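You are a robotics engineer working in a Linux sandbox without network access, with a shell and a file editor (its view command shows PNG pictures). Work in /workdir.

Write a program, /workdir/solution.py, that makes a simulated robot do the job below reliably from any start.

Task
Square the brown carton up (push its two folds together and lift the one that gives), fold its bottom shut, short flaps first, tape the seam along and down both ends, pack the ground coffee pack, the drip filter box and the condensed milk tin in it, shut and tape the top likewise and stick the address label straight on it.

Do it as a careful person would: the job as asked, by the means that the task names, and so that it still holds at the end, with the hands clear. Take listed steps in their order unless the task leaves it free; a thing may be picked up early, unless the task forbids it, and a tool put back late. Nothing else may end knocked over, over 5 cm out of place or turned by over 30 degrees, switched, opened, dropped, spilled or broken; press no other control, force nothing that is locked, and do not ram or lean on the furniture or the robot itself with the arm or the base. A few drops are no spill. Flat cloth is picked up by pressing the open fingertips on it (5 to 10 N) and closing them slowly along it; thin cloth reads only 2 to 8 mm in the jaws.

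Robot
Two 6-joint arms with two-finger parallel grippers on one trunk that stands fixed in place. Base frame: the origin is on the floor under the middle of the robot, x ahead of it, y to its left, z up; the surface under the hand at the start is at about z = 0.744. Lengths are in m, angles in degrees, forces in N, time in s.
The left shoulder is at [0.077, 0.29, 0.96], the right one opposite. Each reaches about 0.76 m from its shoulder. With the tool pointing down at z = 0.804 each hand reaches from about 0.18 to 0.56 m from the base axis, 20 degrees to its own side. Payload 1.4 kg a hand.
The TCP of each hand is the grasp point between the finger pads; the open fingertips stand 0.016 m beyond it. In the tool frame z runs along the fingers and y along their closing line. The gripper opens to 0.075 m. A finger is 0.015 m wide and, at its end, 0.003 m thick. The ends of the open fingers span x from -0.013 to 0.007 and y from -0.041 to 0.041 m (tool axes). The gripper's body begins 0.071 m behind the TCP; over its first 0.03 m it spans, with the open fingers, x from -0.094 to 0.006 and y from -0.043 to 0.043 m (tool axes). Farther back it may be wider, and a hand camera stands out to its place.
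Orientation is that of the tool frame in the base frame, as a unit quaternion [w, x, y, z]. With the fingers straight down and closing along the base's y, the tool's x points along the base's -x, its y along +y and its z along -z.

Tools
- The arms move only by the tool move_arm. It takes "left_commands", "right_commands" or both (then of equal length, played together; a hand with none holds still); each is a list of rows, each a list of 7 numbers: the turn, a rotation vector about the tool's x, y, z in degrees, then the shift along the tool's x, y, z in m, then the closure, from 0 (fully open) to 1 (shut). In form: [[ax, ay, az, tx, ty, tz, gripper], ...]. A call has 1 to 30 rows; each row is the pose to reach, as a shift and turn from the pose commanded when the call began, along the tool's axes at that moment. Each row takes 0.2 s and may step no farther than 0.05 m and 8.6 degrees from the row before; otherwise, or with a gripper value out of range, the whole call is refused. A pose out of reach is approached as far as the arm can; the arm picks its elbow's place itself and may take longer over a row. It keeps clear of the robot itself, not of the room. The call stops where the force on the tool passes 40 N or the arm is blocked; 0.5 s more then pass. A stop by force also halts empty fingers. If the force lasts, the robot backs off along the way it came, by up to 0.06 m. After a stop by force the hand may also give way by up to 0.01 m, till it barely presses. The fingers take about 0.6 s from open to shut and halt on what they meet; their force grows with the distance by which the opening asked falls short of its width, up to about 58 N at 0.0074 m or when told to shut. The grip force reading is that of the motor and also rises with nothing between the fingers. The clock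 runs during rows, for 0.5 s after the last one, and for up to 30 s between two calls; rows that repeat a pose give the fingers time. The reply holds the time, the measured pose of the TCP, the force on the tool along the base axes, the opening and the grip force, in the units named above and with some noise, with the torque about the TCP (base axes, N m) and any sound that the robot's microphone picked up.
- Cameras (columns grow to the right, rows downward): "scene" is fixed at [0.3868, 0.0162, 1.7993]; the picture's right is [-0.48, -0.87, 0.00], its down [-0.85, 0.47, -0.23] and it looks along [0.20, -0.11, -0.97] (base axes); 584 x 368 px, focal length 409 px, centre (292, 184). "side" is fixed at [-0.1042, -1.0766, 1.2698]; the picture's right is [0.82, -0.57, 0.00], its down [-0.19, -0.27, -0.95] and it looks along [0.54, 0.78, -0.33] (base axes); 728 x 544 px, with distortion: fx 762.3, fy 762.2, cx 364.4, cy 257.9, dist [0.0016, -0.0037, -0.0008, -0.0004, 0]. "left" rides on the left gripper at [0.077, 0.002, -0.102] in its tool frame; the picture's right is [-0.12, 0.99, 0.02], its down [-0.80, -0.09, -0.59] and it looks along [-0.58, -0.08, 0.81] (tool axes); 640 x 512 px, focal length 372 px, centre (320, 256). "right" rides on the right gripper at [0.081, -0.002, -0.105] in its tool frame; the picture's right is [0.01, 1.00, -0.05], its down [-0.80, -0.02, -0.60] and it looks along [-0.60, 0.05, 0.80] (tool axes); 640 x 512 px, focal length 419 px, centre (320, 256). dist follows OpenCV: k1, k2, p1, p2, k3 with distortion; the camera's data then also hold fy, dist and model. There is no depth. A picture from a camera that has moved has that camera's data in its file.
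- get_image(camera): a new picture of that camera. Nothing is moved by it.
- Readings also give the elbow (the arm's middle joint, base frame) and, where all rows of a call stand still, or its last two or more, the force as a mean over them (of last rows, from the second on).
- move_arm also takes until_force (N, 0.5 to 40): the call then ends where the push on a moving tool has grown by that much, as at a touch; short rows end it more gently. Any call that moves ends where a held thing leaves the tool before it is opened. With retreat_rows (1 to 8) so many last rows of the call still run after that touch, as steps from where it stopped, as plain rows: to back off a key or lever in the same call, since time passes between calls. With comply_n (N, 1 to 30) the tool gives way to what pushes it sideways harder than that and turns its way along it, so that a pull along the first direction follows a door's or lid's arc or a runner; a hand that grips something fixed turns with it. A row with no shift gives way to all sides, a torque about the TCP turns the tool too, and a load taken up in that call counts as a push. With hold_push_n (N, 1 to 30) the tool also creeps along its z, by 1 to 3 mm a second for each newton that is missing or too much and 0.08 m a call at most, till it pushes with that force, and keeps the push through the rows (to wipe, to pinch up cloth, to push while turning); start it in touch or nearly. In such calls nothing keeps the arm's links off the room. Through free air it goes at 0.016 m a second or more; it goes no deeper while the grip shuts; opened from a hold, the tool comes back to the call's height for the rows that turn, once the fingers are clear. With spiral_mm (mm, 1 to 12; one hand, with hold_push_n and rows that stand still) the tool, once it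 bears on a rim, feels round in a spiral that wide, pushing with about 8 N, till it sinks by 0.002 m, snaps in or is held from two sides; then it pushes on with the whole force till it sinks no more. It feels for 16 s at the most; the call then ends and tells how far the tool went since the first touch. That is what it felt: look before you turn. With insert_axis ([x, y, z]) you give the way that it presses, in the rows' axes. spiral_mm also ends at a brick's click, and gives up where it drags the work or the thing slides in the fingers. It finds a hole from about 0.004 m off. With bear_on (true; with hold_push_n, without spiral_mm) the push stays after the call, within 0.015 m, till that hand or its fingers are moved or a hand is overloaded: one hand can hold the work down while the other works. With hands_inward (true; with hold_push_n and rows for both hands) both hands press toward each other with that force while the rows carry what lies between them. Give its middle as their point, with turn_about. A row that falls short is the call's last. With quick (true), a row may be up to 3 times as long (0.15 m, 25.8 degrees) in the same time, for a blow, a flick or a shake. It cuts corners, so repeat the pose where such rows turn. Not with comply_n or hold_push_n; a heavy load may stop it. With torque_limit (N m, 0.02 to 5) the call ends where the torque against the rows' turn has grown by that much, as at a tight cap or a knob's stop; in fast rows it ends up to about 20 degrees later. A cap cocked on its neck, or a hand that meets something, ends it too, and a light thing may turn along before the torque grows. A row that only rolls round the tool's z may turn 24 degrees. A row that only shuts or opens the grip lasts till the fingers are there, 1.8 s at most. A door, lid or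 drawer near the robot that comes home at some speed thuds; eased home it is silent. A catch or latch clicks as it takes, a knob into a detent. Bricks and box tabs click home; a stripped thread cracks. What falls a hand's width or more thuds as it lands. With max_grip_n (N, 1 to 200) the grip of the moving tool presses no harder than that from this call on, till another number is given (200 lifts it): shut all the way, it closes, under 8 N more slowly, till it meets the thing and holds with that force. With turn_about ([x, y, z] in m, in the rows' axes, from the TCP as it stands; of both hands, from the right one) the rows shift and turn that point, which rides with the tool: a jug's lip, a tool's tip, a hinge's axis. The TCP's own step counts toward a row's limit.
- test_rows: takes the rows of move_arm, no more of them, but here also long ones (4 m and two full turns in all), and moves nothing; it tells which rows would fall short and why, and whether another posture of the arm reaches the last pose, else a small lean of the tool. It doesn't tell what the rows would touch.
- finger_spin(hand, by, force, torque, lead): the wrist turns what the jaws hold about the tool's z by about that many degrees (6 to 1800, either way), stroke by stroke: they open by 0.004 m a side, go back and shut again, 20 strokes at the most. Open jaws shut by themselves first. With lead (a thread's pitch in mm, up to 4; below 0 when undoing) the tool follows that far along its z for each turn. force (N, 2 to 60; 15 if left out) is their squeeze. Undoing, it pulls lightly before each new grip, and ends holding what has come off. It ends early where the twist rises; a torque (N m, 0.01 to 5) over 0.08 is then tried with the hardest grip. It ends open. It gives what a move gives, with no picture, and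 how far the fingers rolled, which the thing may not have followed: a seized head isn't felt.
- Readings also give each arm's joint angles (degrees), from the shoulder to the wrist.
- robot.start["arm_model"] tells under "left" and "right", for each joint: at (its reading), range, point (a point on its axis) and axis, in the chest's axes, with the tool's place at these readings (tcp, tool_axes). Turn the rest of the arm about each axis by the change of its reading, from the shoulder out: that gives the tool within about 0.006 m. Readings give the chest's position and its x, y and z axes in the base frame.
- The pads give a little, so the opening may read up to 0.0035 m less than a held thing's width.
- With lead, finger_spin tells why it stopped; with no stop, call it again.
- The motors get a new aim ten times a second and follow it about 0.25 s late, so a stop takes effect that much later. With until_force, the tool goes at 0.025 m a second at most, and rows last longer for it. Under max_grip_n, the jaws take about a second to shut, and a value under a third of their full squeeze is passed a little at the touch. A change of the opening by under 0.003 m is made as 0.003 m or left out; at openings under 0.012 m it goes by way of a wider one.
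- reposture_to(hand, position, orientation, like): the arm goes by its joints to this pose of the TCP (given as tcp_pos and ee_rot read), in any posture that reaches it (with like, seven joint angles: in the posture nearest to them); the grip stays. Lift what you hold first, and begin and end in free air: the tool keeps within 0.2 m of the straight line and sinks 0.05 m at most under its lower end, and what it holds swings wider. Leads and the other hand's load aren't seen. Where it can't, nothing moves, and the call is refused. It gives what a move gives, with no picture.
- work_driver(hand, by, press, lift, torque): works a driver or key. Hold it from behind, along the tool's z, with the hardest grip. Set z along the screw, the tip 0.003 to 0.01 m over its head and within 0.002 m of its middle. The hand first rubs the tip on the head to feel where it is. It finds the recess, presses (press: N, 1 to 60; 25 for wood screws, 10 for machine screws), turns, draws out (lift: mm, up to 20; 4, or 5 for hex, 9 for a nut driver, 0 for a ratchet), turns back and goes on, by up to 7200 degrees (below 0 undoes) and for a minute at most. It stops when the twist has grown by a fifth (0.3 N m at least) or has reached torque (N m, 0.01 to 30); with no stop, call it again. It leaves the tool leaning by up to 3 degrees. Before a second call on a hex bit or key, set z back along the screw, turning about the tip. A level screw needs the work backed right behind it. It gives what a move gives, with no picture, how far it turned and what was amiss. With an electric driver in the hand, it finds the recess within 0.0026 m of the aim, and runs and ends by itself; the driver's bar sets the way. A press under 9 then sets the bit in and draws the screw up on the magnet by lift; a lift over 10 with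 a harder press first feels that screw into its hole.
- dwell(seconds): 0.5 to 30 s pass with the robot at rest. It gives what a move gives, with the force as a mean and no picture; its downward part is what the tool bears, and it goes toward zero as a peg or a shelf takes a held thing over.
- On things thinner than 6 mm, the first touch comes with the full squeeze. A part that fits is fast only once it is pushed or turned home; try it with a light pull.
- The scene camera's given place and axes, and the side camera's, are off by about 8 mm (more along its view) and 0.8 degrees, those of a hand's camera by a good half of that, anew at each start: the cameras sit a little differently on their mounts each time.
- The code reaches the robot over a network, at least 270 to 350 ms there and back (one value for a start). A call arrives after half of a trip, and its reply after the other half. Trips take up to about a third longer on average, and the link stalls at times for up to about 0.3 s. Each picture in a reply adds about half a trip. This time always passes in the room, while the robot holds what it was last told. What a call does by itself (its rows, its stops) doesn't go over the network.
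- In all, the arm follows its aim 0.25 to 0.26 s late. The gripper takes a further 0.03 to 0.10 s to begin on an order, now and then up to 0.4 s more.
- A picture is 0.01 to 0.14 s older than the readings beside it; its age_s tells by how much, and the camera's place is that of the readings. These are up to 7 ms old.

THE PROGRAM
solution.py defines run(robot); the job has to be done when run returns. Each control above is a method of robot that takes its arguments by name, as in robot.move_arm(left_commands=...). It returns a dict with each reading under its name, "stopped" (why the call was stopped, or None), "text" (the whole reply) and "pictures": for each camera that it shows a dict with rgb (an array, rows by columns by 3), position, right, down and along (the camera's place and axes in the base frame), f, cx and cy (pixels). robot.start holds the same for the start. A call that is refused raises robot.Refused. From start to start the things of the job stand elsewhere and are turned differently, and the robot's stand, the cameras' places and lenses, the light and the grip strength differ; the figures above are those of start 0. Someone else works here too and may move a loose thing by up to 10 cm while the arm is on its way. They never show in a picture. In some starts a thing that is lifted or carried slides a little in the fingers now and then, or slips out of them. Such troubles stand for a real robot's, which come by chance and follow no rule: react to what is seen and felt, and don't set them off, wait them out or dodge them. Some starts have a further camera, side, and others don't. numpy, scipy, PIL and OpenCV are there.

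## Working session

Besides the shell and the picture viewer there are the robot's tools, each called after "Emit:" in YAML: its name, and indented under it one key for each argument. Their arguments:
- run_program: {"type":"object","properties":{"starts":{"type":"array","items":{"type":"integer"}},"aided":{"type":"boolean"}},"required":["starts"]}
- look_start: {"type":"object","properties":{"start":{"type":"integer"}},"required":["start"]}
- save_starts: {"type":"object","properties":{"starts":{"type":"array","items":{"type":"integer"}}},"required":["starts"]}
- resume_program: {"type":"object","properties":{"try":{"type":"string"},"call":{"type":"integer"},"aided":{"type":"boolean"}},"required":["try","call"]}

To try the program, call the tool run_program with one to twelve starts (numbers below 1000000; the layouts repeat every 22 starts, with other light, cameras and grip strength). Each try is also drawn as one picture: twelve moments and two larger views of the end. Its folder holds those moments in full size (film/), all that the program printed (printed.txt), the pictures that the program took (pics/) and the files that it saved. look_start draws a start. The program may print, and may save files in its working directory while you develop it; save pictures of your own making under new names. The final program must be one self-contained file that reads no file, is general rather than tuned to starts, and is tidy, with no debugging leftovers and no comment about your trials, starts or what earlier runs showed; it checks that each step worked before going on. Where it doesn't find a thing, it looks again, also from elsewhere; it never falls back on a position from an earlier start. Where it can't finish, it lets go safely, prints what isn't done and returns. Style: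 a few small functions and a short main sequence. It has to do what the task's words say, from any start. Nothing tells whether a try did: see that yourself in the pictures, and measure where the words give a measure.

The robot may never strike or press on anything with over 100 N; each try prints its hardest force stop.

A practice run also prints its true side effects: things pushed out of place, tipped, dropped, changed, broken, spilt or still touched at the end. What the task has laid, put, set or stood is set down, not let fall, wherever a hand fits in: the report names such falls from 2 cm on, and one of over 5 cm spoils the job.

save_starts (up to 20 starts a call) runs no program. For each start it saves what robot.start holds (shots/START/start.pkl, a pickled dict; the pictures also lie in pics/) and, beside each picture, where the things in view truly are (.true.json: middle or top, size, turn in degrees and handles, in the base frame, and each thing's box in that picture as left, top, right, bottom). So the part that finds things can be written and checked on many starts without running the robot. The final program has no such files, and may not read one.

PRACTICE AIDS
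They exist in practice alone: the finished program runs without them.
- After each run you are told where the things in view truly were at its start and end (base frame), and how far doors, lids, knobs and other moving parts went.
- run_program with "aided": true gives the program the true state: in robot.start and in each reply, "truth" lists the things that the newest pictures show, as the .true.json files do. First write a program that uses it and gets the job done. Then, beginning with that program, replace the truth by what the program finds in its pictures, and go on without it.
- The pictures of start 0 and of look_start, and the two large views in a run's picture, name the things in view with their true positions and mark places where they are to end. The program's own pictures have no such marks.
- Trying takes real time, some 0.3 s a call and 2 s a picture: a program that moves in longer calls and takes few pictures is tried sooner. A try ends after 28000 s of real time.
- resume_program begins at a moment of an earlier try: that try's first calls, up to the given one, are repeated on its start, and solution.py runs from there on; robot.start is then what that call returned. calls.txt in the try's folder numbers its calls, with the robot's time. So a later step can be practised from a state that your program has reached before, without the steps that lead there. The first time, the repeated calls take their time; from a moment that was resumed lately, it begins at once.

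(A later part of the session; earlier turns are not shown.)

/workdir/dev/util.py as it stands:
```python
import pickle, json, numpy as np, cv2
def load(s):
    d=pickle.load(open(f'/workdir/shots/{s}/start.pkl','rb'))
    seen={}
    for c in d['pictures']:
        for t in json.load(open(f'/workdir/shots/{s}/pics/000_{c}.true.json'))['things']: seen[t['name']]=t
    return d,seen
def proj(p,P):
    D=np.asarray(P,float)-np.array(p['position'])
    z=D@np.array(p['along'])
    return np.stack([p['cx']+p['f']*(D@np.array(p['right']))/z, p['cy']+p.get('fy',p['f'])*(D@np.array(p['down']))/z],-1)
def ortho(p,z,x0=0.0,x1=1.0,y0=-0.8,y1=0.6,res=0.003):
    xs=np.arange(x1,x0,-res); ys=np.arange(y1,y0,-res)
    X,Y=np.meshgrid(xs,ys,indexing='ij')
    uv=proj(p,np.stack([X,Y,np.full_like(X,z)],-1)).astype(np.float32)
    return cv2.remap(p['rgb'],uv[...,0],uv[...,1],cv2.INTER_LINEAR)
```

View /workdir/pics/all_ortho.png

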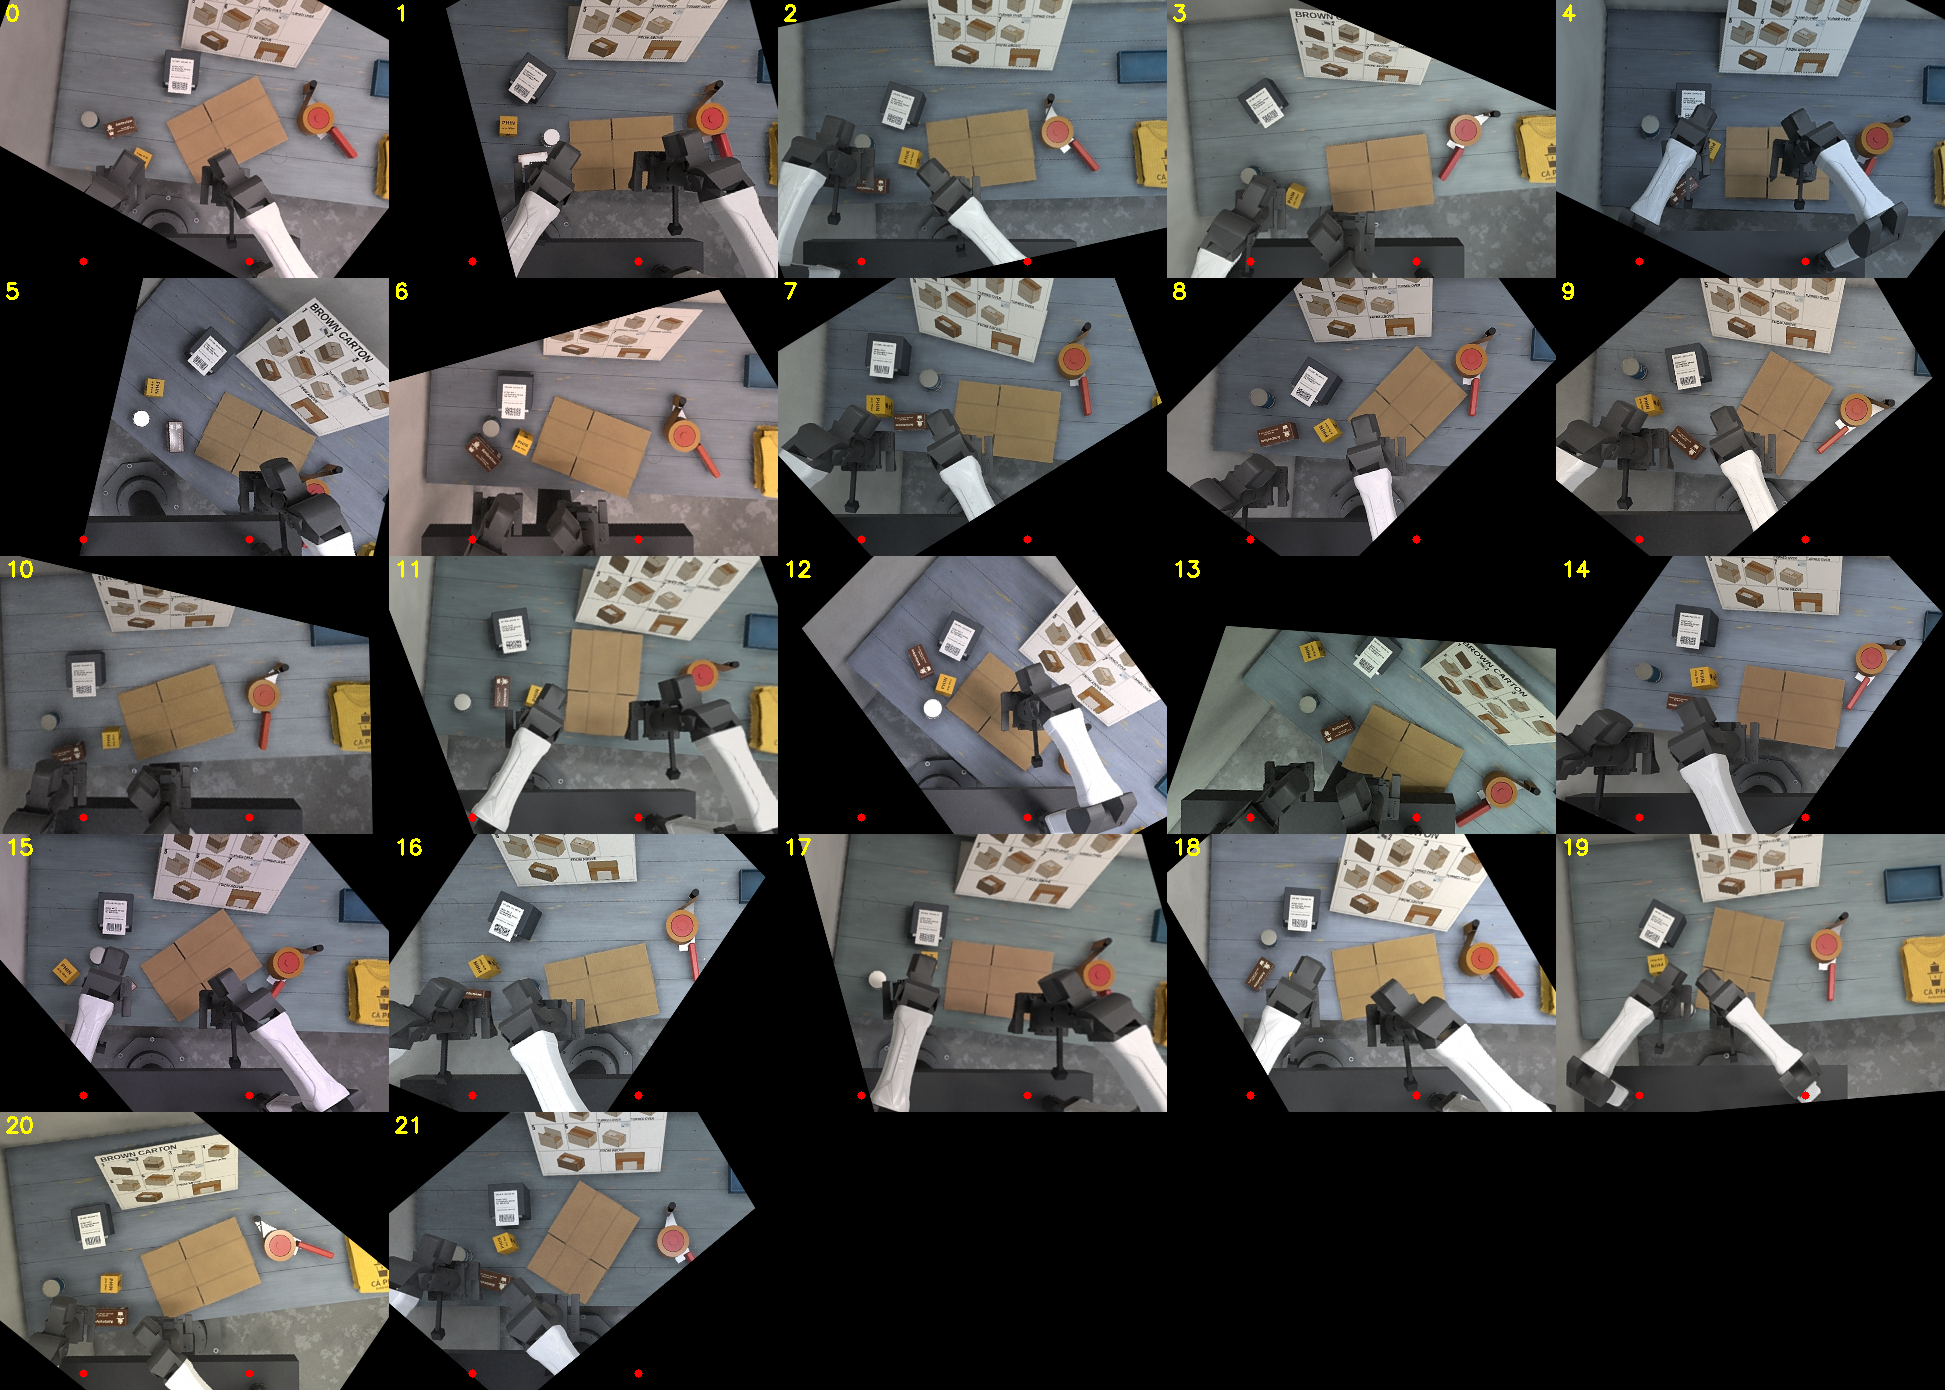

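```bash
cd /workdir && cat > dev/lib.py <<'EOF'
import numpy as np, cv2, pickle, os, time
from scipy.spatial.transform import Rotation as Rot, Slerp
np.set_printoptions(precision=4, suppress=True, linewidth=200)
SIDES=('left','right')
def unit(v):
    v=np.asarray(v,float); return v/np.linalg.norm(v)
def rot(axis,deg): return Rot.from_rotvec(unit(axis)*np.radians(deg)).as_matrix()
X,Y,Z=np.eye(3)
DOWN=np.diag([-1.,1,-1])
def down(yaw): return rot(Z,yaw)@DOWN
def frame(z,x):
    z=unit(z); x=unit(np.asarray(x,float)-z*(z@x)); return np.stack([x,np.cross(z,x),z],1)
def q2R(q): return Rot.from_quat([q[1],q[2],q[3],q[0]]).as_matrix()
def rv(R): return np.degrees(Rot.from_matrix(R).as_rotvec())
LOG=[None]
def log(*a):
    if LOG[0] is None: LOG[0]=open('log.txt','a')
    print(*a,file=LOG[0],flush=True)
class Kin:
    def __init__(s,m,chest=(0,0,0.96)):
        k=[0,1,3,4,5,6]
        s.at=np.array(m['at'])[k]; s.rng=np.array(m['range'])[k]; s.pt=np.array(m['point'])[k]+chest
        s.ax=np.array([unit(a) for a in np.array(m['axis'])[k]]); s.tcp=np.array(m['tcp'])+chest
        s.R=Rot.from_matrix(np.array(m['tool_axes']).T).as_matrix()
    def fk(s,q,full=False):
        R=np.eye(3); t=np.zeros(3); pts=[]; axs=[]
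        for p,a,d in zip(s.pt,s.ax,np.radians(np.asarray(q)-s.at)):
            pts.append(R@p+t); axs.append(R@a)
            Ri=cv2.Rodrigues(a*d)[0]; t=t+R@(p-Ri@p); R=R@Ri
        if full: return R@s.tcp+t,R@s.R,np.array(pts),np.array(axs)
        return R@s.tcp+t,R@s.R
    def ik(s,p,R,q=None,it=60):
        q=np.array(s.at if q is None else q,float)
        for _ in range(it):
            p0,R0,pts,axs=s.fk(q,True)
            e=np.r_[p-p0,0.2*Rot.from_matrix(R@R0.T).as_rotvec()]
            if np.linalg.norm(e)<1e-5: break
            J=np.r_[np.cross(axs,p0-pts).T,0.2*axs.T]
            dq=np.degrees(np.linalg.solve(J.T@J+1e-4*np.eye(6),J.T@e))
            q=np.clip(q+dq*min(1,20/np.abs(dq).max()),s.rng[:,0],s.rng[:,1])
        return q,np.linalg.norm(e)
class Bot:
    def __init__(s,robot,state=None):
        s.r=robot; s.last=dict(robot.start); s.n=0; s.T={}
        s.cmd={h:s.pose(h) for h in SIDES if h+'_tcp_pos' in s.last}; s.g={h:0. for h in SIDES}
        s.mem={}
        if state:
            d=pickle.load(open(state,'rb')); s.cmd,s.g,s.n,s.mem,s.T=d['cmd'],d['g'],d['n'],d['mem'],d['T']; s.last={**d['last'],**s.last}
        else:
            s.mem['model']=robot.start['arm_model']
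            s.cmd={h:(s.cmd[h][0],DOWN) for h in SIDES}
        s.kin={h:Kin(s.mem['model'][h]) for h in SIDES}
        for t in robot.start.get('truth',[]): s.T[t['name']]=t
    def pose(s,h): return np.array(s.last[h+'_tcp_pos']),q2R(s.last[h+'_ee_rot'])
    def q(s,h): return np.array(s.last[h+'_joint angles'])[[0,1,3,4,5,6]]
    def call(s,name,**kw):
        r=getattr(s.r,name)(**kw); s.n+=1
        s.last.update({k:v for k,v in r.items() if k not in('pictures','truth')})
        for t in r.get('truth',[]): s.T[t['name']]=t
        return r
    def mark(s,name):
        last={k:v for k,v in s.last.items() if k not in('pictures','truth')}
        pickle.dump(dict(cmd=s.cmd,g=s.g,n=s.n,mem=s.mem,last=last,T=s.T),open(f'state_{s.n}.pkl','wb'))
        log('MARK',name,s.n)
    def pic(s,name,*cams):
        out={}
        for c in cams:
            try: p=s.call('get_image',camera=c)['pictures'][c]
            except s.r.Refused: s.n+=1; continue
            cv2.imwrite(f'{s.n:03d}_{name}_{c}.png',p['rgb'][...,::-1]); out[c]=p
            pickle.dump(dict(p,T=dict(s.T),last={k:v for k,v in s.last.items() if k not in('pictures','truth')}),open(f'{s.n:03d}_{name}_{c}.pkl','wb'))
        return out
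    def move(s,left=None,right=None,v=0.2,w=40,**kw):
        """waypoints (p,R,g); None keeps"""
        ways={h:(x if isinstance(x,list) else [x]) for h,x in zip(SIDES,(left,right)) if x is not None}
        N=max(map(len,ways.values())); rows={h:[] for h in ways}; cur={h:(*s.cmd[h],s.g[h]) for h in ways}
        for i in range(N):
            nxt={}
            for h,ws in ways.items():
                wp=(tuple(ws[min(i,len(ws)-1)])+(None,None))[:3]
                nxt[h]=tuple(c if x is None else np.asarray(x,float) for x,c in zip(wp,cur[h]))
            n=max(1,*[int(np.ceil(max(np.linalg.norm(nxt[h][0]-cur[h][0])/(v*.2),np.linalg.norm(rv(cur[h][1].T@nxt[h][1]))/(w*.2))-1e-6)) for h in ways])
            for h in ways:
                d=np.radians(rv(cur[h][1].T@nxt[h][1]))
                for k in range(1,n+1):
                    f=k/n; rows[h].append((cur[h][0]+f*(nxt[h][0]-cur[h][0]),cur[h][1]@Rot.from_rotvec(f*d).as_matrix(),cur[h][2]+f*(nxt[h][2]-cur[h][2])))
            cur=nxt
        M=len(next(iter(rows.values())))
        for a in range(0,M,30):
            args={}
            for h in ways:
                p0,R0=s.cmd[h]
                args[h+'_commands']=[[*map(float,rv(R0.T@R)),*map(float,R0.T@(p-p0)),float(np.clip(g,0,1))] for p,R,g in rows[h][a:a+30]]
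            r=s.call('move_arm',**args,**kw)
            for h in ways:
                p,R,g=rows[h][a:a+30][-1]; s.g[h]=float(g); pm,Rm=s.pose(h)
                log(f"{s.n} t={r['time_s']} {h[0]} p={pm} dp={np.round((pm-p)*1000,1)} dr={np.round(rv(Rm@R.T),1)} F={r[h+'_wrist_force']} gap={r[h+'_finger_gap']} q={np.round(s.q(h)).astype(int)}")
                s.cmd[h]=(pm,Rm) if r['stopped'] else (p,R)
            extra=[l for l in r['text'].split('\n') if not l.startswith(('time_s','left_','right_','chest','left joints allow','right joints allow'))]
            if extra or r['stopped']: log('   ',r['stopped'],extra)
            if r['stopped']: break
        return r
    def carton(s):
        T=s.T; c=T['brown carton']
        return f"carton {c['centre']} yaw {c['yaw']} tilt {c['tilt']} | "+' '.join(''.join(w[0] for w in k.split()[2:])+f"={t['now']:.0f}" for k,t in sorted(T.items()) if 'now' in t)
EOF
cat > dev/mont.py <<'EOF'
import sys,glob,cv2,numpy as np,os
# usage: mont.py run cols width patterns...
run=sorted(glob.glob(f'/workdir/runs/{sys.argv[1]}*'))[-1]; cols=int(sys.argv[2]); W=int(sys.argv[3])
fs=[f for pat in sys.argv[4:] for f in sorted(glob.glob(f'{run}/{pat}.png'))]
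ims=[]
for f in fs:
    im=cv2.imread(f); k=W/im.shape[1]; im=cv2.resize(im,(W,int(im.shape[0]*k)),interpolation=cv2.INTER_AREA if k<1 else cv2.INTER_CUBIC)
    cv2.putText(im,os.path.basename(f)[:-4],(3,14),0,0.5,(0,255,255),1); ims.append(im)
rows=[]
for i in range(0,len(ims),cols):
    r=ims[i:i+cols]; H=max(x.shape[0] for x in r)
    r=[np.pad(x,((0,H-x.shape[0]),(0,0),(0,0))) for x in r]+[np.zeros((H,W,3),np.uint8)]*(cols-len(r))
    rows.append(np.hstack(r))
cv2.imwrite('/workdir/pics/m.png',np.vstack(rows)); print(run,len(fs))
EOF
cat > solution.py <<'EOF'
import sys
sys.path.insert(0,'/workdir/dev')
from lib import *
def run(robot):
    b=Bot(robot)
    G=np.array([0.541,-0.551,0.773]); u=rot(Z,39)@X; v=rot(Z,39)@Y
    nose=G+u*0.13
    b.move(right=([0.4,-0.45,0.95],DOWN))
    b.move(right=(nose+[0.03,0,0.09],down(0)))
    b.pic('a','right','scene','side')
    b.move(right=(nose+[0.0,-0.03,0.08],down(-60)))
    b.pic('b','right')
    b.move(right=(nose+[-0.02,-0.03,0.08],down(-130)))
    b.pic('c','right')
    b.move(right=[(nose+[0,0,0.08],down(0)),(nose+[-0.0,0.03,0.08],down(90))])
    b.pic('d','right')
    b.move(right=(G+[0.05,0.05,0.16],down(45)))
    b.pic('e','right')
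    b.move(right=([0.6,-0.3,1.0],frame([1,0,-0.3],[0,0,-1])))
    b.move(right=([0.68,-0.3,0.97],frame([1,0,-1],[0,0,-1])))
    b.pic('f','right','side')
    b.move(left=([0.55,0.0,0.9],frame([1,-0.3,-1],[0,0,-1])))
    b.pic('g','left','side')
EOF
```

```text
(no output)
```

Emit:
run_program:
  starts: [0]
  aided: true

```text
start 0: the program ran to its end; ended at 30 s after 20 calls; force stops 0; side effects: none; picture: runs/004_start0/film.png
truly, at the start (base frame, m): brown carton middle [0.49, -0.149, 0.745], turned -63.0 degrees; ground coffee pack middle [0.527, 0.162, 0.765], turned -74.0 degrees; brown carton inside top [0.451, -0.17, 0.822], turned -63.0 degrees; drip filter box middle [0.418, 0.088, 0.777], turned 64.0 degrees; condensed milk tin middle [0.551, 0.265, 0.771], turned 113.0 degrees; address label middle [0.696, -0.044, 0.819], turned -95.0 degrees; brown carton left bottom flap middle [0.399, -0.157, 0.752], turned to 0.0 degrees (shut 90.0, open 0.0); brown carton front bottom flap middle [0.411, -0.19, 0.745], turned to 0.0 degrees (shut 90.0, open 0.0); brown carton left wall middle [0.474, -0.118, 0.752], turned to 2.0 degrees (shut 90.0, open 0.0); brown carton back bottom flap middle [0.479, -0.323, 0.754], turned to 0.0 degrees (shut 90.0, open 0.0); brown carton left top flap middle [0.55, -0.08, 0.752], turned to 0.0 degrees (shut 90.0, open 0.0); brown carton front top flap middle [0.569, -0.109, 0.745], turned to 0.0 degrees (shut 90.0, open 0.0); brown carton right bottom flap middle [0.499, -0.353, 0.748], turned to -0.0 degrees (shut 90.0, open 0.0); brown carton back wall middle [0.559, -0.283, 0.754], turned to 178.0 degrees (shut 90.0, open 0.0); brown carton right wall middle [0.575, -0.314, 0.748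], turned to 2.0 degrees (shut 90.0, open 0.0); brown carton back top flap middle [0.638, -0.242, 0.754], turned to 0.0 degrees (shut 90.0, open 0.0)
truly, at the end (base frame, m): ground coffee pack middle [0.527, 0.162, 0.765], turned -74.0 degrees; brown carton inside top [0.451, -0.17, 0.822], turned -63.0 degrees; drip filter box middle [0.418, 0.088, 0.777], turned 64.0 degrees; condensed milk tin middle [0.551, 0.265, 0.771], turned 113.0 degrees; address label middle [0.696, -0.044, 0.819], turned -95.0 degrees; brown carton left top flap middle [0.55, -0.08, 0.752], turned to 0.0 degrees (shut 90.0, open 0.0); brown carton front top flap middle [0.569, -0.109, 0.745], turned to 0.0 degrees (shut 90.0, open 0.0); brown carton left wall middle [0.474, -0.118, 0.752], turned to 2.0 degrees (shut 90.0, open 0.0); label feeder middle [0.722, -0.046, 0.781], turned -95.0 degrees; brown carton left bottom flap middle [0.399, -0.157, 0.752], turned to 0.0 degrees (shut 90.0, open 0.0); brown carton front bottom flap middle [0.411, -0.19, 0.745], turned to 0.0 degrees (shut 90.0, open 0.0); brown carton back bottom flap middle [0.479, -0.323, 0.754], turned to 0.0 degrees (shut 90.0, open 0.0); brown carton back wall middle [0.559, -0.283, 0.754], turned to 178.0 degrees (shut 90.0, open 0.0); brown carton back top flap middle [0.638, -0.242, 0.754], turned to 0.0 degrees (shut 90.0, open 0.0); brown carton right bottom flap middle [0.499, -0.353, 0.748], turned to -0.0 degrees (shut 90.0, open 0.0); brown carton right wall middle [0.575, -0.314, 0.748], turned to 2.0 degrees (shut 90.0, open 0.0)
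truly, parts that move: brown carton left bottom flap turns from 90 (shut) to 0 (open) degrees: 0 at the start, 0 to 0 on the way, 0 at the end; brown carton front bottom flap turns from 90 (shut) to 0 (open) degrees: 0 at the start, 0 to 0 on the way, 0 at the end; brown carton left wall turns from 90 (shut) to 0 (open) degrees: 2 at the start, 2 to 2 on the way, 2 at the end; brown carton back bottom flap turns from 90 (shut) to 0 (open) degrees: 0 at the start, 0 to 0 on the way, 0 at the end; brown carton left top flap turns from 90 (shut) to 0 (open) degrees: 0 at the start, 0 to 0 on the way, 0 at the end; brown carton front top flap turns from 90 (shut) to 0 (open) degrees: 0 at the start, 0 to 0 on the way, 0 at the end; brown carton right bottom flap turns from 90 (shut) to 0 (open) degrees: -0 at the start, -0 to -0 on the way, -0 at the end; brown carton back wall turns from 90 (shut) to 0 (open) degrees: 178 at the start, 178 to 178 on the way, 178 at the end
```

```bash
cd /workdir && python3 dev/mont.py 0 3 640 '*_right' '*_left' '*[fg]_side' && cat $(ls -d runs/* | tail -1)/log.txt
```

```text
/workdir/runs/004_start0 9
1 t=2.5 r p=[ 0.4034 -0.449   0.9475] dp=[ 3.4  1.  -2.5] dr=[-0.3 -0.7 -0.7] F=[-4.1, 2.6, -0.5] gap=0.075 q=[-21  32  71  76  90 -20]
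2 t=3.9 r p=[ 0.4798 -0.4555  0.924 ] dp=[-192.2   13.7   61. ] dr=[-0.2 -1.3  1.1] F=[-1.4, -0.2, 1.8] gap=0.075 q=[-18  55  36  88  90 -20]
    None ['right hand out of reach, approached as far as the arm can: row 3 (row 3: joint 4 at its end (1 is at the shoulder); short by 0.029 m and 0.0 degrees)']
6 t=7.8 r p=[ 0.4439 -0.4847  0.9098] dp=[-198.1   14.5   56.8] dr=[0.5 0.4 2.3] F=[6.8, -3.5, 0.7] gap=0.075 q=[-29  48  54  79  90  29]
8 t=10.9 r p=[ 0.4235 -0.4823  0.911 ] dp=[-198.5   16.9   58. ] dr=[0.6 0.5 2.5] F=[4.4, -3.4, 1.0] gap=0.075 q=[-33  31  81  69  90  95]
10 t=18.0 r p=[ 0.4429 -0.4237  0.911 ] dp=[-199.1   15.5   58. ] dr=[ 0.6  0.4 -1.3] F=[4.8, -1.3, -0.2] gap=0.075 q=[ -12   28   85   67   90 -101]
12 t=20.7 r p=[ 0.3984 -0.487   0.9927] dp=[-192.6   14.    59.7] dr=[-0.2 -1.   2. ] F=[-4.8, 2.4, -2.8] gap=0.075 q=[-23  28  66  85  90 -70]
14 t=24.2 r p=[ 0.3971 -0.2821  1.0522] dp=[-202.9   17.9   52.2] dr=[-0.6  2.2  3. ] F=[1.5, -0.7, 1.2] gap=0.075 q=[  3 -34 139   4  90   0]
15 t=25.9 r p=[ 0.4884 -0.2856  1.0363] dp=[-191.6   14.4   66.3] dr=[-0.2 -2.8  0.4] F=[-2.6, 0.6, -2.8] gap=0.075 q=[  2   2 101  30  92   1]
18 t=29.4 l p=[0.5405 0.001  0.8961] dp=[-9.5  1.  -3.9] dr=[-0.   2.8 -0.1] F=[-5.4, 4.2, -0.5] gap=0.075 q=[ 34  40  77  20 101  13]
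```

View /workdir/pics/m.png

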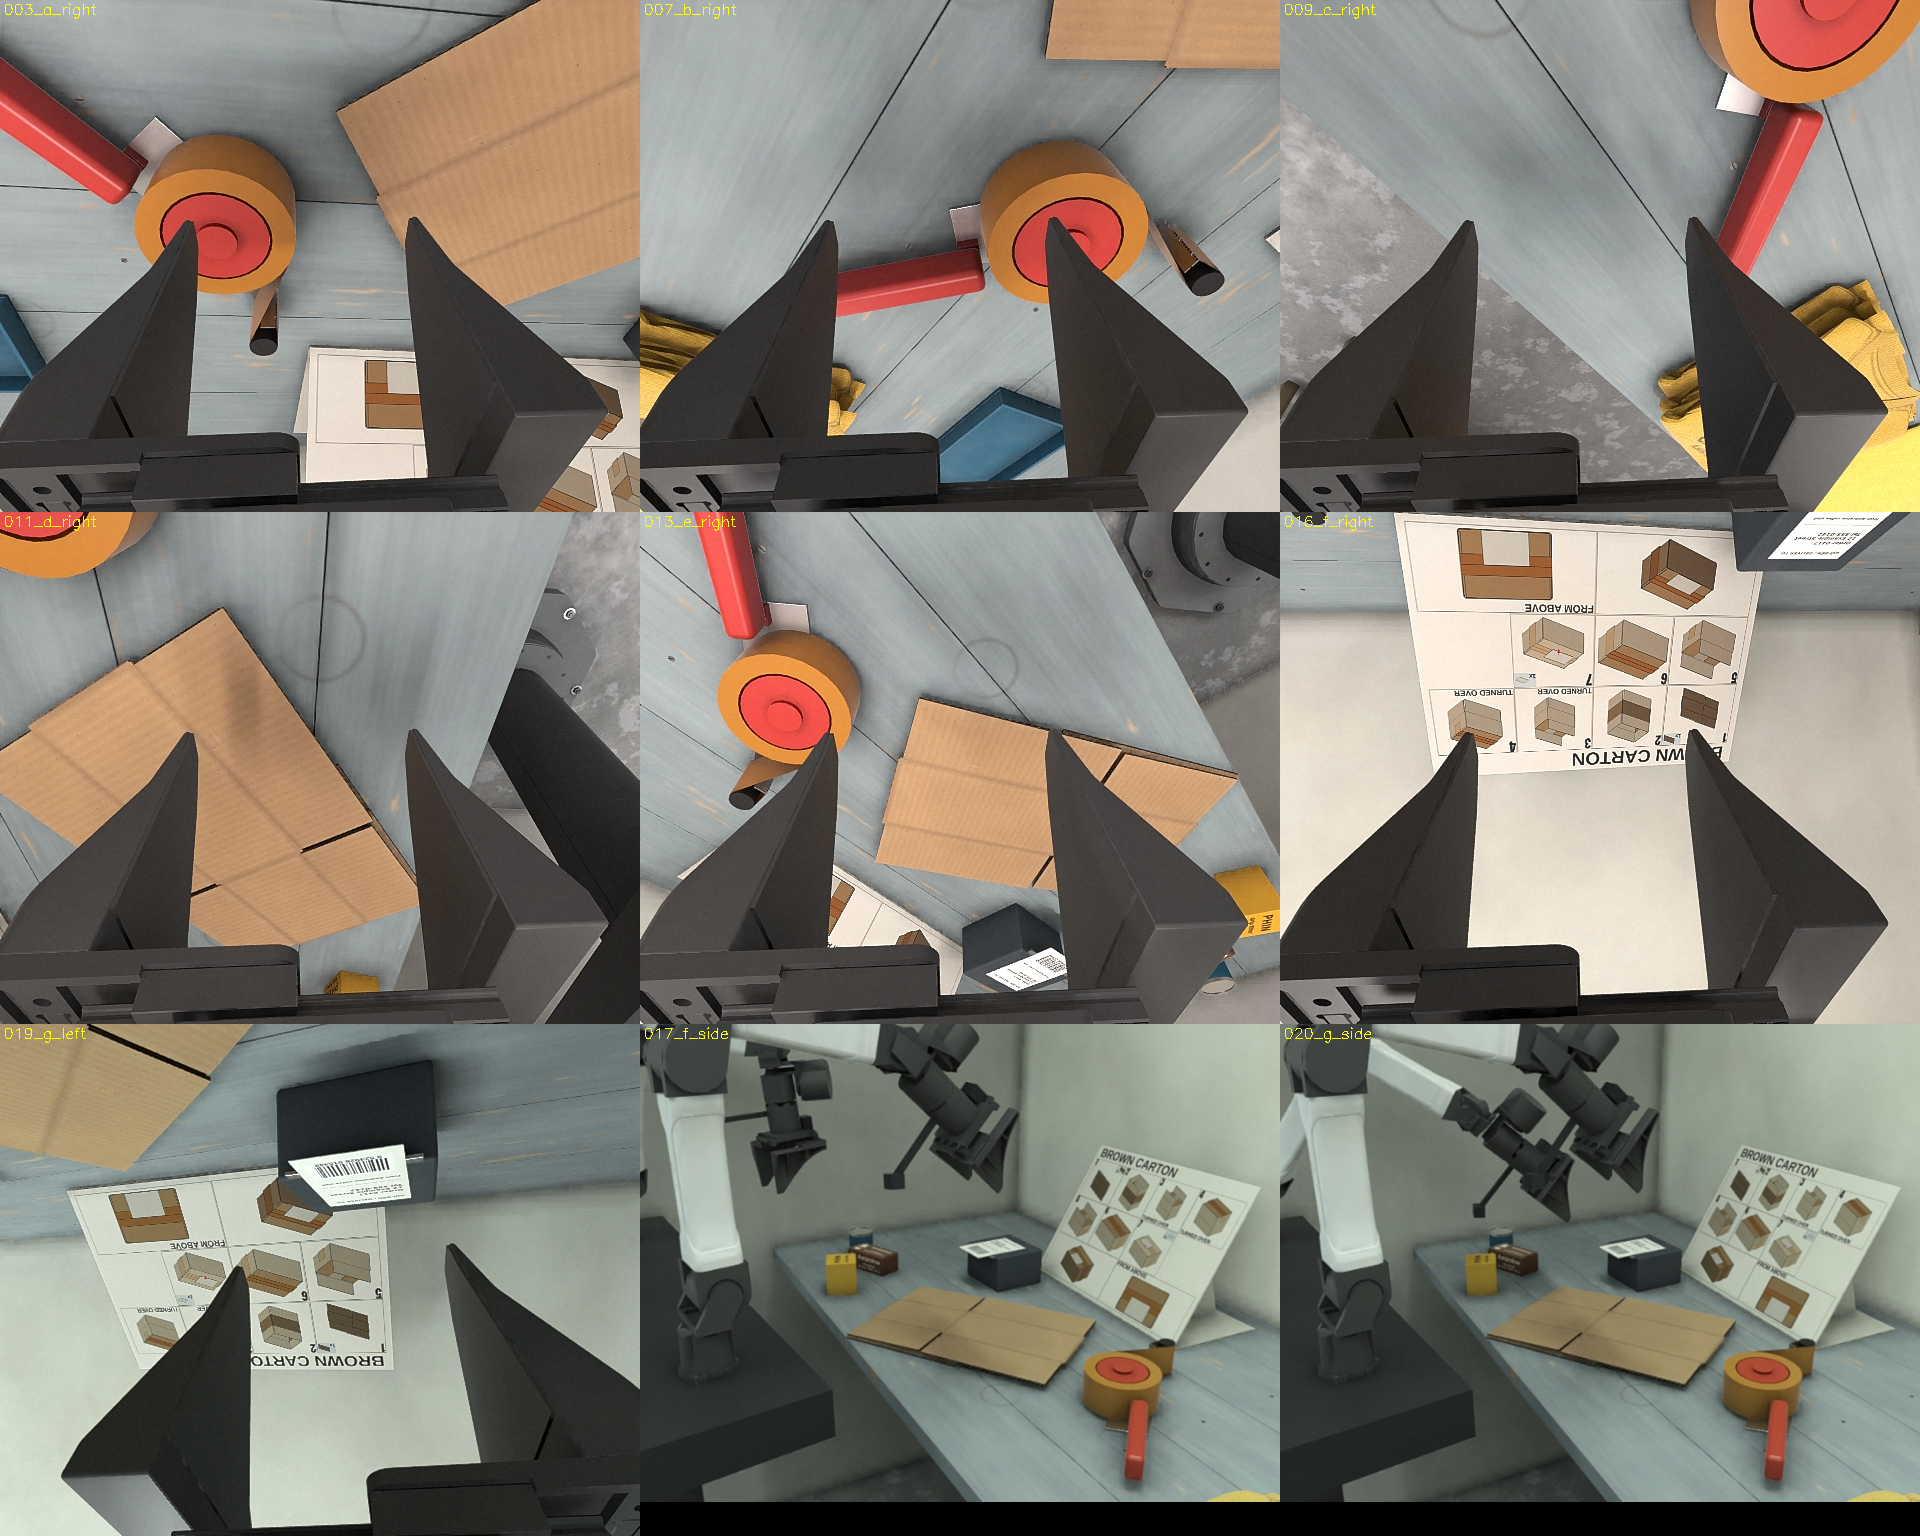

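```bash
cd /workdir && python3 - <<'EOF'
import re
s=open('dev/lib.py').read()
s=s.replace("""            r=s.call('move_arm',**args,**kw)
""","""            r=s.call('move_arm',**args,**kw)
            if 'out of reach' in r['text'] and not r['stopped']: r['stopped']='reach'
""")
open('dev/lib.py','w').write(s)
import sys; sys.path.insert(0,'dev')
from util import *
from lib import *
d,T=load(0)
K=Kin(d['arm_model']['right'])
for q in ([0,0,90,0,90,0],[0,0,90,90,90,0],[0,0,0,0,90,0]):
    p,R,pts,axs=K.fk(q,True); print(q,p,'\n',R,'\n',np.c_[pts,axs])
K2=Kin(d['arm_model']['left'])
p,R,pts,axs=K2.fk([0,0,90,0,90,0],True); print(p,'\n',R,'\n',np.c_[pts,axs])
for z in (0.76,0.8,0.85,0.9,0.95,1.0):
    out=[]
    for tilt in (0,15,30,45,60,90):
        ok=[]
        q=[0,40,90,40,90,0]
        for r in np.arange(0.1,0.85,0.01):
            q1,e=K.ik(np.array([0.06+r,-0.3,z]),rot(Y,-tilt)@DOWN,q)
            if e<1e-3: ok.append(r); q=q1
        out.append(f'{tilt}:{min(ok):.2f}-{max(ok):.2f}')
    print(z,out)
im=cv2.imread('runs/004_start0/016_f_right.png')[0:270,100:500][::-1,::-1]
cv2.imwrite('pics/m.png',cv2.resize(im,None,fx=3,fy=3,interpolation=cv2.INTER_CUBIC))
for k,t in T.items():
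    if 'carton' in k and 'centre' in t:
        c=np.array(T['brown carton']['centre']); R=rot(Z,-62.7)
        print(k,R.T@(t['centre']-c), R.T@(t.get('pivot',c)-c))
EOF
cat > solution.py <<'EOF'
import sys
sys.path.insert(0,'/workdir/dev')
from lib import *
def run(robot):
    b=Bot(robot)
    b.move(right=([0.4,-0.35,0.95],DOWN))
    b.pic('a','right','scene')
    g=b.T['red tape gun']; log(g)
    G=np.array(g['centre']); yaw=g['yaw']; u=rot(Z,yaw)@X; v=rot(Z,yaw)@Y
    H=np.array(g['handles'][0])
    R=down(yaw)@rot(Y,-10)
    b.move(right=(G+u*0.13+[0,0,0.06],down(yaw)@rot(Y,-25)))
    b.pic('b','right')
    b.move(right=(H+[0,0,0.08],down(yaw)))
    b.move(right=(H,down(yaw)))
    b.move(right=(None,None,1))
    b.pic('c','right','side')
    b.move(right=(H+[0,0,0.1],down(yaw)))
    b.pic('d','right','side')
    log(b.T['red tape gun'])
    b.move(right=([0.33,-0.08,0.86],down(90)),left=([0.36,0.17,0.93],down(0)))
    b.pic('e','left','scene','side')
    log(b.T['red tape gun'])
    b.move(left=([0.36,0.21,0.90],down(-40)))
    b.pic('f','left')
    b.move(left=([0.34,0.17,0.92],down(-90)))
    b.pic('g','left')
    b.move(left=([0.31,0.17,0.92],down(-135)))
    b.pic('h','left')
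EOF
```

```text
[0, 0, 90, 0, 90, 0] [ 0.5653 -0.3     1.2399] 
 [[-0.0001  0.0001  1.    ]
 [ 0.      1.     -0.0001]
 [-1.      0.     -0.0001]] 
 [[ 0.06   -0.3     0.9191  0.      0.      1.    ]
 [ 0.08   -0.2999  0.96    0.      1.      0.    ]
 [ 0.08   -0.3     1.224   0.      1.     -0.    ]
 [ 0.325  -0.3     1.284   0.      1.     -0.    ]
 [ 0.399  -0.3     1.3235 -0.0001  0.     -1.    ]
 [ 0.4343 -0.3     1.2839  1.     -0.0001 -0.0001]]
[0, 0, 90, 90, 90, 0] [ 0.281  -0.3     1.0437] 
 [[-1.      0.     -0.0001]
 [ 0.      1.     -0.0001]
 [ 0.0001 -0.0001 -1.    ]] 
 [[ 0.06   -0.3     0.9191  0.      0.      1.    ]
 [ 0.08   -0.2999  0.96    0.      1.      0.    ]
 [ 0.08   -0.3     1.224   0.      1.     -0.    ]
 [ 0.325  -0.3     1.284   0.      1.     -0.    ]
 [ 0.3645 -0.3     1.2099 -1.      0.      0.0001]
 [ 0.325  -0.3     1.1746 -0.0001 -0.0001 -1.    ]]
[0, 0, 0, 0, 90, 0] [ 0.0641 -0.3     1.7092] 
 [[ 1.     -0.      0.0001]
 [ 0.      1.     -0.0001]
 [-0.0001  0.0001  1.    ]] 
 [[ 0.06   -0.3     0.9191  0.      0.      1.    ]
 [ 0.08   -0.2999  0.96    0.      1.      0.    ]
 [ 0.08   -0.3     1.224   0.      1.     -0.    ]
 [ 0.02   -0.3     1.4689  0.      1.     -0.    ]
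 [-0.0195 -0.3     1.543   1.     -0.     -0.0001]
 [ 0.02   -0.3     1.5782  0.0001 -0.0001  1.    ]]
[0.5653 0.3    1.2401] 
 [[ 0.0001  0.      1.    ]
 [-0.      1.     -0.    ]
 [-1.     -0.      0.0001]] 
 [[ 0.06    0.3     0.9191  0.      0.     -1.    ]
 [ 0.08    0.3     0.96    0.      1.      0.    ]
 [ 0.08    0.2999  1.224   0.      1.      0.    ]
 [ 0.325   0.3     1.284   0.      1.      0.    ]
 [ 0.3991  0.2999  1.3235 -0.0001  0.      1.    ]
 [ 0.4343  0.3     1.284  -1.      0.     -0.0002]]
0.76 ['0:0.10-0.49', '15:0.12-0.55', '30:0.19-0.61', '45:0.25-0.67', '60:0.32-0.72', '90:0.58-0.75']
0.8 ['0:0.10-0.48', '15:0.10-0.55', '30:0.15-0.61', '45:0.24-0.67', '60:0.30-0.72', '90:0.56-0.76']
0.85 ['0:0.10-0.47', '15:0.10-0.53', '30:0.10-0.60', '45:0.14-0.66', '60:0.28-0.72', '90:0.53-0.77']
0.9 ['0:0.10-0.45', '15:0.10-0.52', '30:0.10-0.59', '45:0.11-0.65', '60:0.18-0.71', '90:0.47-0.77']
0.95 ['0:0.10-0.41', '15:0.10-0.50', '30:0.10-0.57', '45:0.10-0.63', '60:0.16-0.70', '90:0.34-0.77']
1.0 ['0:0.10-0.35', '15:0.10-0.46', '30:0.10-0.54', '45:0.10-0.61', '60:0.11-0.68', '90:0.24-0.77']
brown carton [0. 0. 0.] [0. 0. 0.]
brown carton left bottom flap [-0.0346 -0.0845  0.007 ] [-0.0341 -0.0465  0.007 ]
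brown carton front bottom flap [ 0.0002 -0.089   0.    ] [ 0.0007 -0.051   0.    ]
brown carton left wall [-0.0349  0.      0.007 ] [ 0.0402 -0.0005  0.008 ]
brown carton back bottom flap [ 0.1496 -0.0896  0.009 ] [ 0.1501 -0.0516  0.009 ]
brown carton left top flap [-0.0338  0.085   0.007 ] [-0.0343  0.047   0.007 ]
brown carton front top flap [0.0007 0.0885 0.    ] [0.0002 0.0505 0.    ]
brown carton right bottom flap [ 0.1854 -0.0856  0.003 ] [ 0.185  -0.0471  0.003 ]
brown carton back wall [ 0.1507 -0.0001  0.009 ] [ 0.2607 -0.0007  0.008 ]
brown carton right wall [ 0.1856 -0.0001  0.003 ] [ 0.11   -0.0005  0.002 ]
brown carton back top flap [0.1505 0.0889 0.009 ] [0.1509 0.0504 0.009 ]
```

View /workdir/pics/m.png

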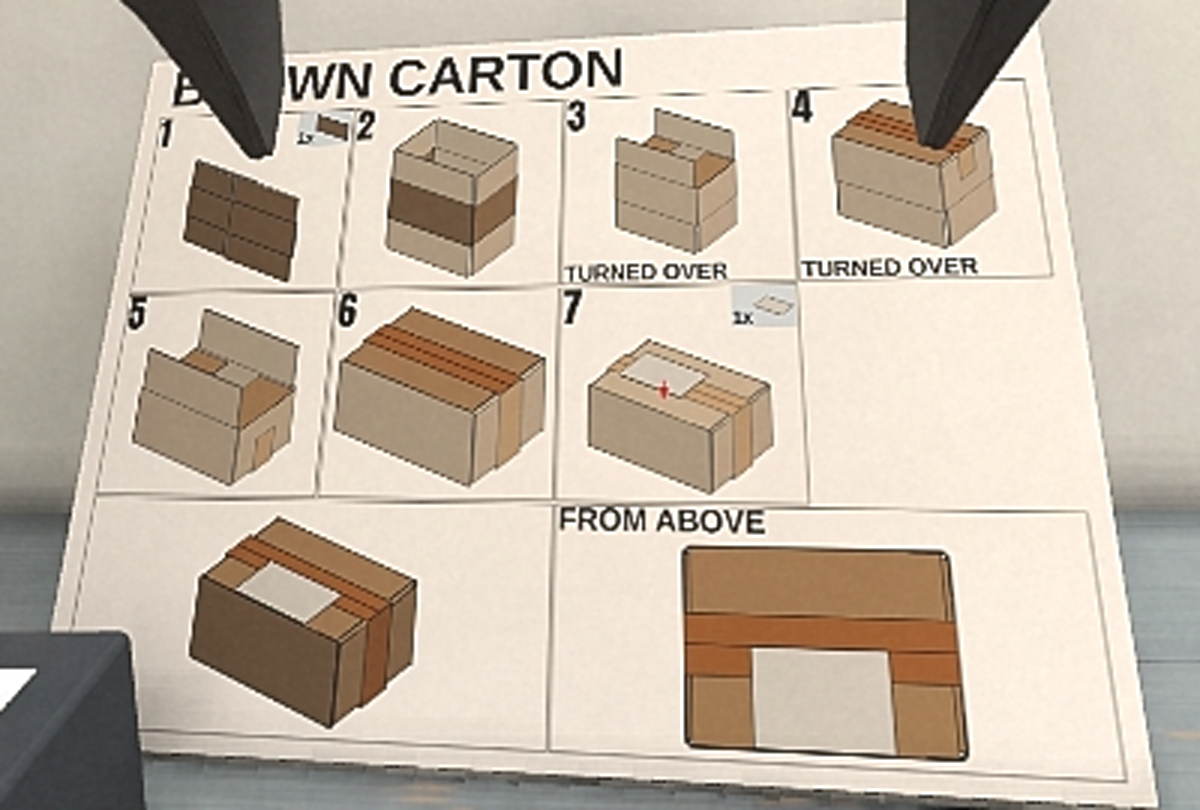

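Emit:
run_program:
  starts: [10]
  aided: true

```text
start 10: the program ran to its end; ended at 28 s after 23 calls; force stops 0; side effects: parcel gun is still touched; picture: runs/005_start10/film.png
truly, at the start (base frame, m): brown carton middle [0.413, 0.036, 0.738], turned -72.0 degrees; ground coffee pack middle [0.295, 0.343, 0.756], turned 103.0 degrees; brown carton inside top [0.371, 0.023, 0.814], turned -72.0 degrees; drip filter box middle [0.357, 0.188, 0.767], turned 4.0 degrees; condensed milk tin middle [0.413, 0.403, 0.763], turned 115.0 degrees; address label middle [0.564, 0.277, 0.811], turned -87.0 degrees; brown carton left bottom flap middle [0.322, 0.044, 0.744], turned to 0.0 degrees (shut 90.0, open 0.0); brown carton front bottom flap middle [0.328, 0.009, 0.738], turned to 0.0 degrees (shut 90.0, open 0.0); brown carton left wall middle [0.402, 0.07, 0.744], turned to 2.0 degrees (shut 90.0, open 0.0); brown carton back bottom flap middle [0.374, -0.134, 0.747], turned to 0.0 degrees (shut 90.0, open 0.0); brown carton right bottom flap middle [0.388, -0.166, 0.74], turned to -0.0 degrees (shut 90.0, open 0.0); brown carton back wall middle [0.459, -0.107, 0.747], turned to 178.0 degrees (shut 90.0, open 0.0); brown carton left top flap middle [0.483, 0.095, 0.744], turned to 0.0 degrees (shut 90.0, open 0.0); brown carton front top flap middle [0.498, 0.063, 0.738], turned to 0.0 degrees (shut 90.0, open 0.0); brown carton right wall middle [0.469, -0.14, 0.74], turned to 2.0 degrees (shut 90.0, open 0.0); brown carton back top flap middle [0.543, -0.08, 0.747], turned to 0.0 degrees (shut 90.0, open 0.0)
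truly, at the end (base frame, m): brown carton middle [0.413, 0.036, 0.738], turned -72.0 degrees; ground coffee pack middle [0.295, 0.343, 0.756], turned 103.0 degrees; brown carton inside top [0.371, 0.023, 0.814], turned -72.0 degrees; drip filter box middle [0.357, 0.188, 0.767], turned 4.0 degrees; condensed milk tin middle [0.413, 0.403, 0.763], turned 115.0 degrees; address label middle [0.564, 0.277, 0.811], turned -87.0 degrees; red tape gun middle [0.315, -0.002, 0.851], turned 90.0 degrees; brown carton back bottom flap middle [0.374, -0.134, 0.747], turned to 0.0 degrees (shut 90.0, open 0.0); brown carton right bottom flap middle [0.388, -0.166, 0.74], turned to -0.0 degrees (shut 90.0, open 0.0); brown carton front bottom flap middle [0.328, 0.009, 0.738], turned to 0.0 degrees (shut 90.0, open 0.0); brown carton back wall middle [0.459, -0.107, 0.747], turned to 178.0 degrees (shut 90.0, open 0.0); brown carton left bottom flap middle [0.322, 0.044, 0.744], turned to 0.0 degrees (shut 90.0, open 0.0); brown carton right wall middle [0.469, -0.14, 0.74], turned to 2.0 degrees (shut 90.0, open 0.0); brown carton left wall middle [0.402, 0.07, 0.744], turned to 2.0 degrees (shut 90.0, open 0.0); brown carton back top flap middle [0.543, -0.08, 0.747], turned to 0.0 degrees (shut 90.0, open 0.0); brown carton right top flap middle [0.55, -0.114, 0.74], turned to -0.0 degrees (shut 90.0, open 0.0)
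truly, parts that move: brown carton left bottom flap turns from 90 (shut) to 0 (open) degrees: 0 at the start, 0 to 0 on the way, 0 at the end; brown carton front bottom flap turns from 90 (shut) to 0 (open) degrees: 0 at the start, 0 to 0 on the way, 0 at the end; brown carton left wall turns from 90 (shut) to 0 (open) degrees: 2 at the start, 2 to 2 on the way, 2 at the end; brown carton back bottom flap turns from 90 (shut) to 0 (open) degrees: 0 at the start, 0 to 0 on the way, 0 at the end; brown carton right bottom flap turns from 90 (shut) to 0 (open) degrees: -0 at the start, -0 to -0 on the way, -0 at the end; brown carton back wall turns from 90 (shut) to 0 (open) degrees: 178 at the start, 178 to 178 on the way, 178 at the end; brown carton left top flap turns from 90 (shut) to 0 (open) degrees: 0 at the start, 0 to 0 on the way, 0 at the end; brown carton front top flap turns from 90 (shut) to 0 (open) degrees: 0 at the start, 0 to 0 on the way, 0 at the end
```

```bash
cd /workdir && python3 dev/mont.py 0 3 600 '*b_right' '*[efgh]_left' '*e_side' && cat $(ls -d runs/* | tail -1)/log.txt
```

```text
/workdir/runs/005_start10 6
1 t=2.7 r p=[ 0.4083 -0.348   0.9481] dp=[ 8.3  2.  -1.9] dr=[-0.3 -1.  -0.7] F=[-4.2, 0.5, -1.0] gap=0.075 q=[-7 27 78 74 90 -6]
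{'name': 'red tape gun', 'centre': [0.472, -0.34, 0.765], 'size': [0.307, 0.125, 0.058], 'yaw': -8.0, 'tilt': 0, 'foot_top_z': [0.736, 0.794], 'handles': [[0.377, -0.345, 0.765]]}
4 t=6.0 r p=[ 0.6032 -0.3525  0.8264] dp=[2.5 5.6 1.4] dr=[0.4 0.7 1.5] F=[-8.0, 0.1, -0.1] gap=0.075 q=[-6 56 58 42 90  1]
6 t=8.7 r p=[ 0.3828 -0.3454  0.8437] dp=[ 5.8 -0.4 -1.3] dr=[ 0.1 -0.4  0.2] F=[4.1, -0.3, -0.1] gap=0.075 q=[ -8  27 102  50  90   0]
7 t=9.9 r p=[ 0.3742 -0.3432  0.7688] dp=[-2.8  1.8  3.8] dr=[0.3 1.1 0.4] F=[-0.6, -0.3, 1.3] gap=0.075 q=[ -8  36 109  36  90   0]
8 t=11.4 r p=[ 0.3802 -0.3446  0.767 ] dp=[3.2 0.4 2. ] dr=[-0.1 -0.3  0.4] F=[-0.3, 0.5, 5.9] gap=0.0219 q=[ -8  36 109  35  90   0]
11 t=13.9 r p=[ 0.3803 -0.3432  0.8585] dp=[ 3.3  1.8 -6.5] dr=[-0.1  0.   0.7] F=[-0.1, -0.2, -7.6] gap=0.0218 q=[ -8  26 101  53  90   0]
{'name': 'red tape gun', 'centre': [0.466, -0.336, 0.852], 'size': [0.307, 0.125, 0.058], 'yaw': -7.0, 'tilt': 4, 'foot_top_z': [0.812, 0.892], 'handles': [[0.371, -0.342, 0.857]]}
14 t=18.5 l p=[0.3578 0.1697 0.9315] dp=[-2.2 -0.3  1.5] dr=[-0.8  0.  -0.9] F=[-4.2, 1.2, -1.5] gap=0.075 q=[21 21 90 68 89 20]
14 t=18.5 r p=[ 0.3306 -0.0824  0.8589] dp=[ 0.6 -2.4 -1.1] dr=[-0.6 -0.4 -0.6] F=[-2.7, -3.3, -4.2] gap=0.0218 q=[ 44  28  98  54  91 -45]
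{'name': 'red tape gun', 'centre': [0.315, -0.002, 0.851], 'size': [0.307, 0.125, 0.058], 'yaw': 90.0, 'tilt': 3, 'foot_top_z': [0.816, 0.886], 'handles': [[0.333, -0.096, 0.852]]}
18 t=22.0 l p=[0.3582 0.2068 0.9   ] dp=[-1.8 -3.2  0. ] dr=[-0.4  0.5  1.6] F=[0.8, -0.7, -1.2] gap=0.075 q=[ 20  20  99  61  89 -19]
20 t=24.9 l p=[0.34   0.1667 0.9202] dp=[ 0.  -3.3  0.2] dr=[-0.9 -0.1  0.6] F=[3.4, -1.8, 0.4] gap=0.075 q=[ 32  14 102  63  89 -57]
22 t=27.5 l p=[0.3067 0.1696 0.9206] dp=[-3.3 -0.4  0.6] dr=[-0.5  0.7  1.5] F=[2.1, -1.7, 0.3] gap=0.075 q=[ 36   2 117  62  89 -97]
```

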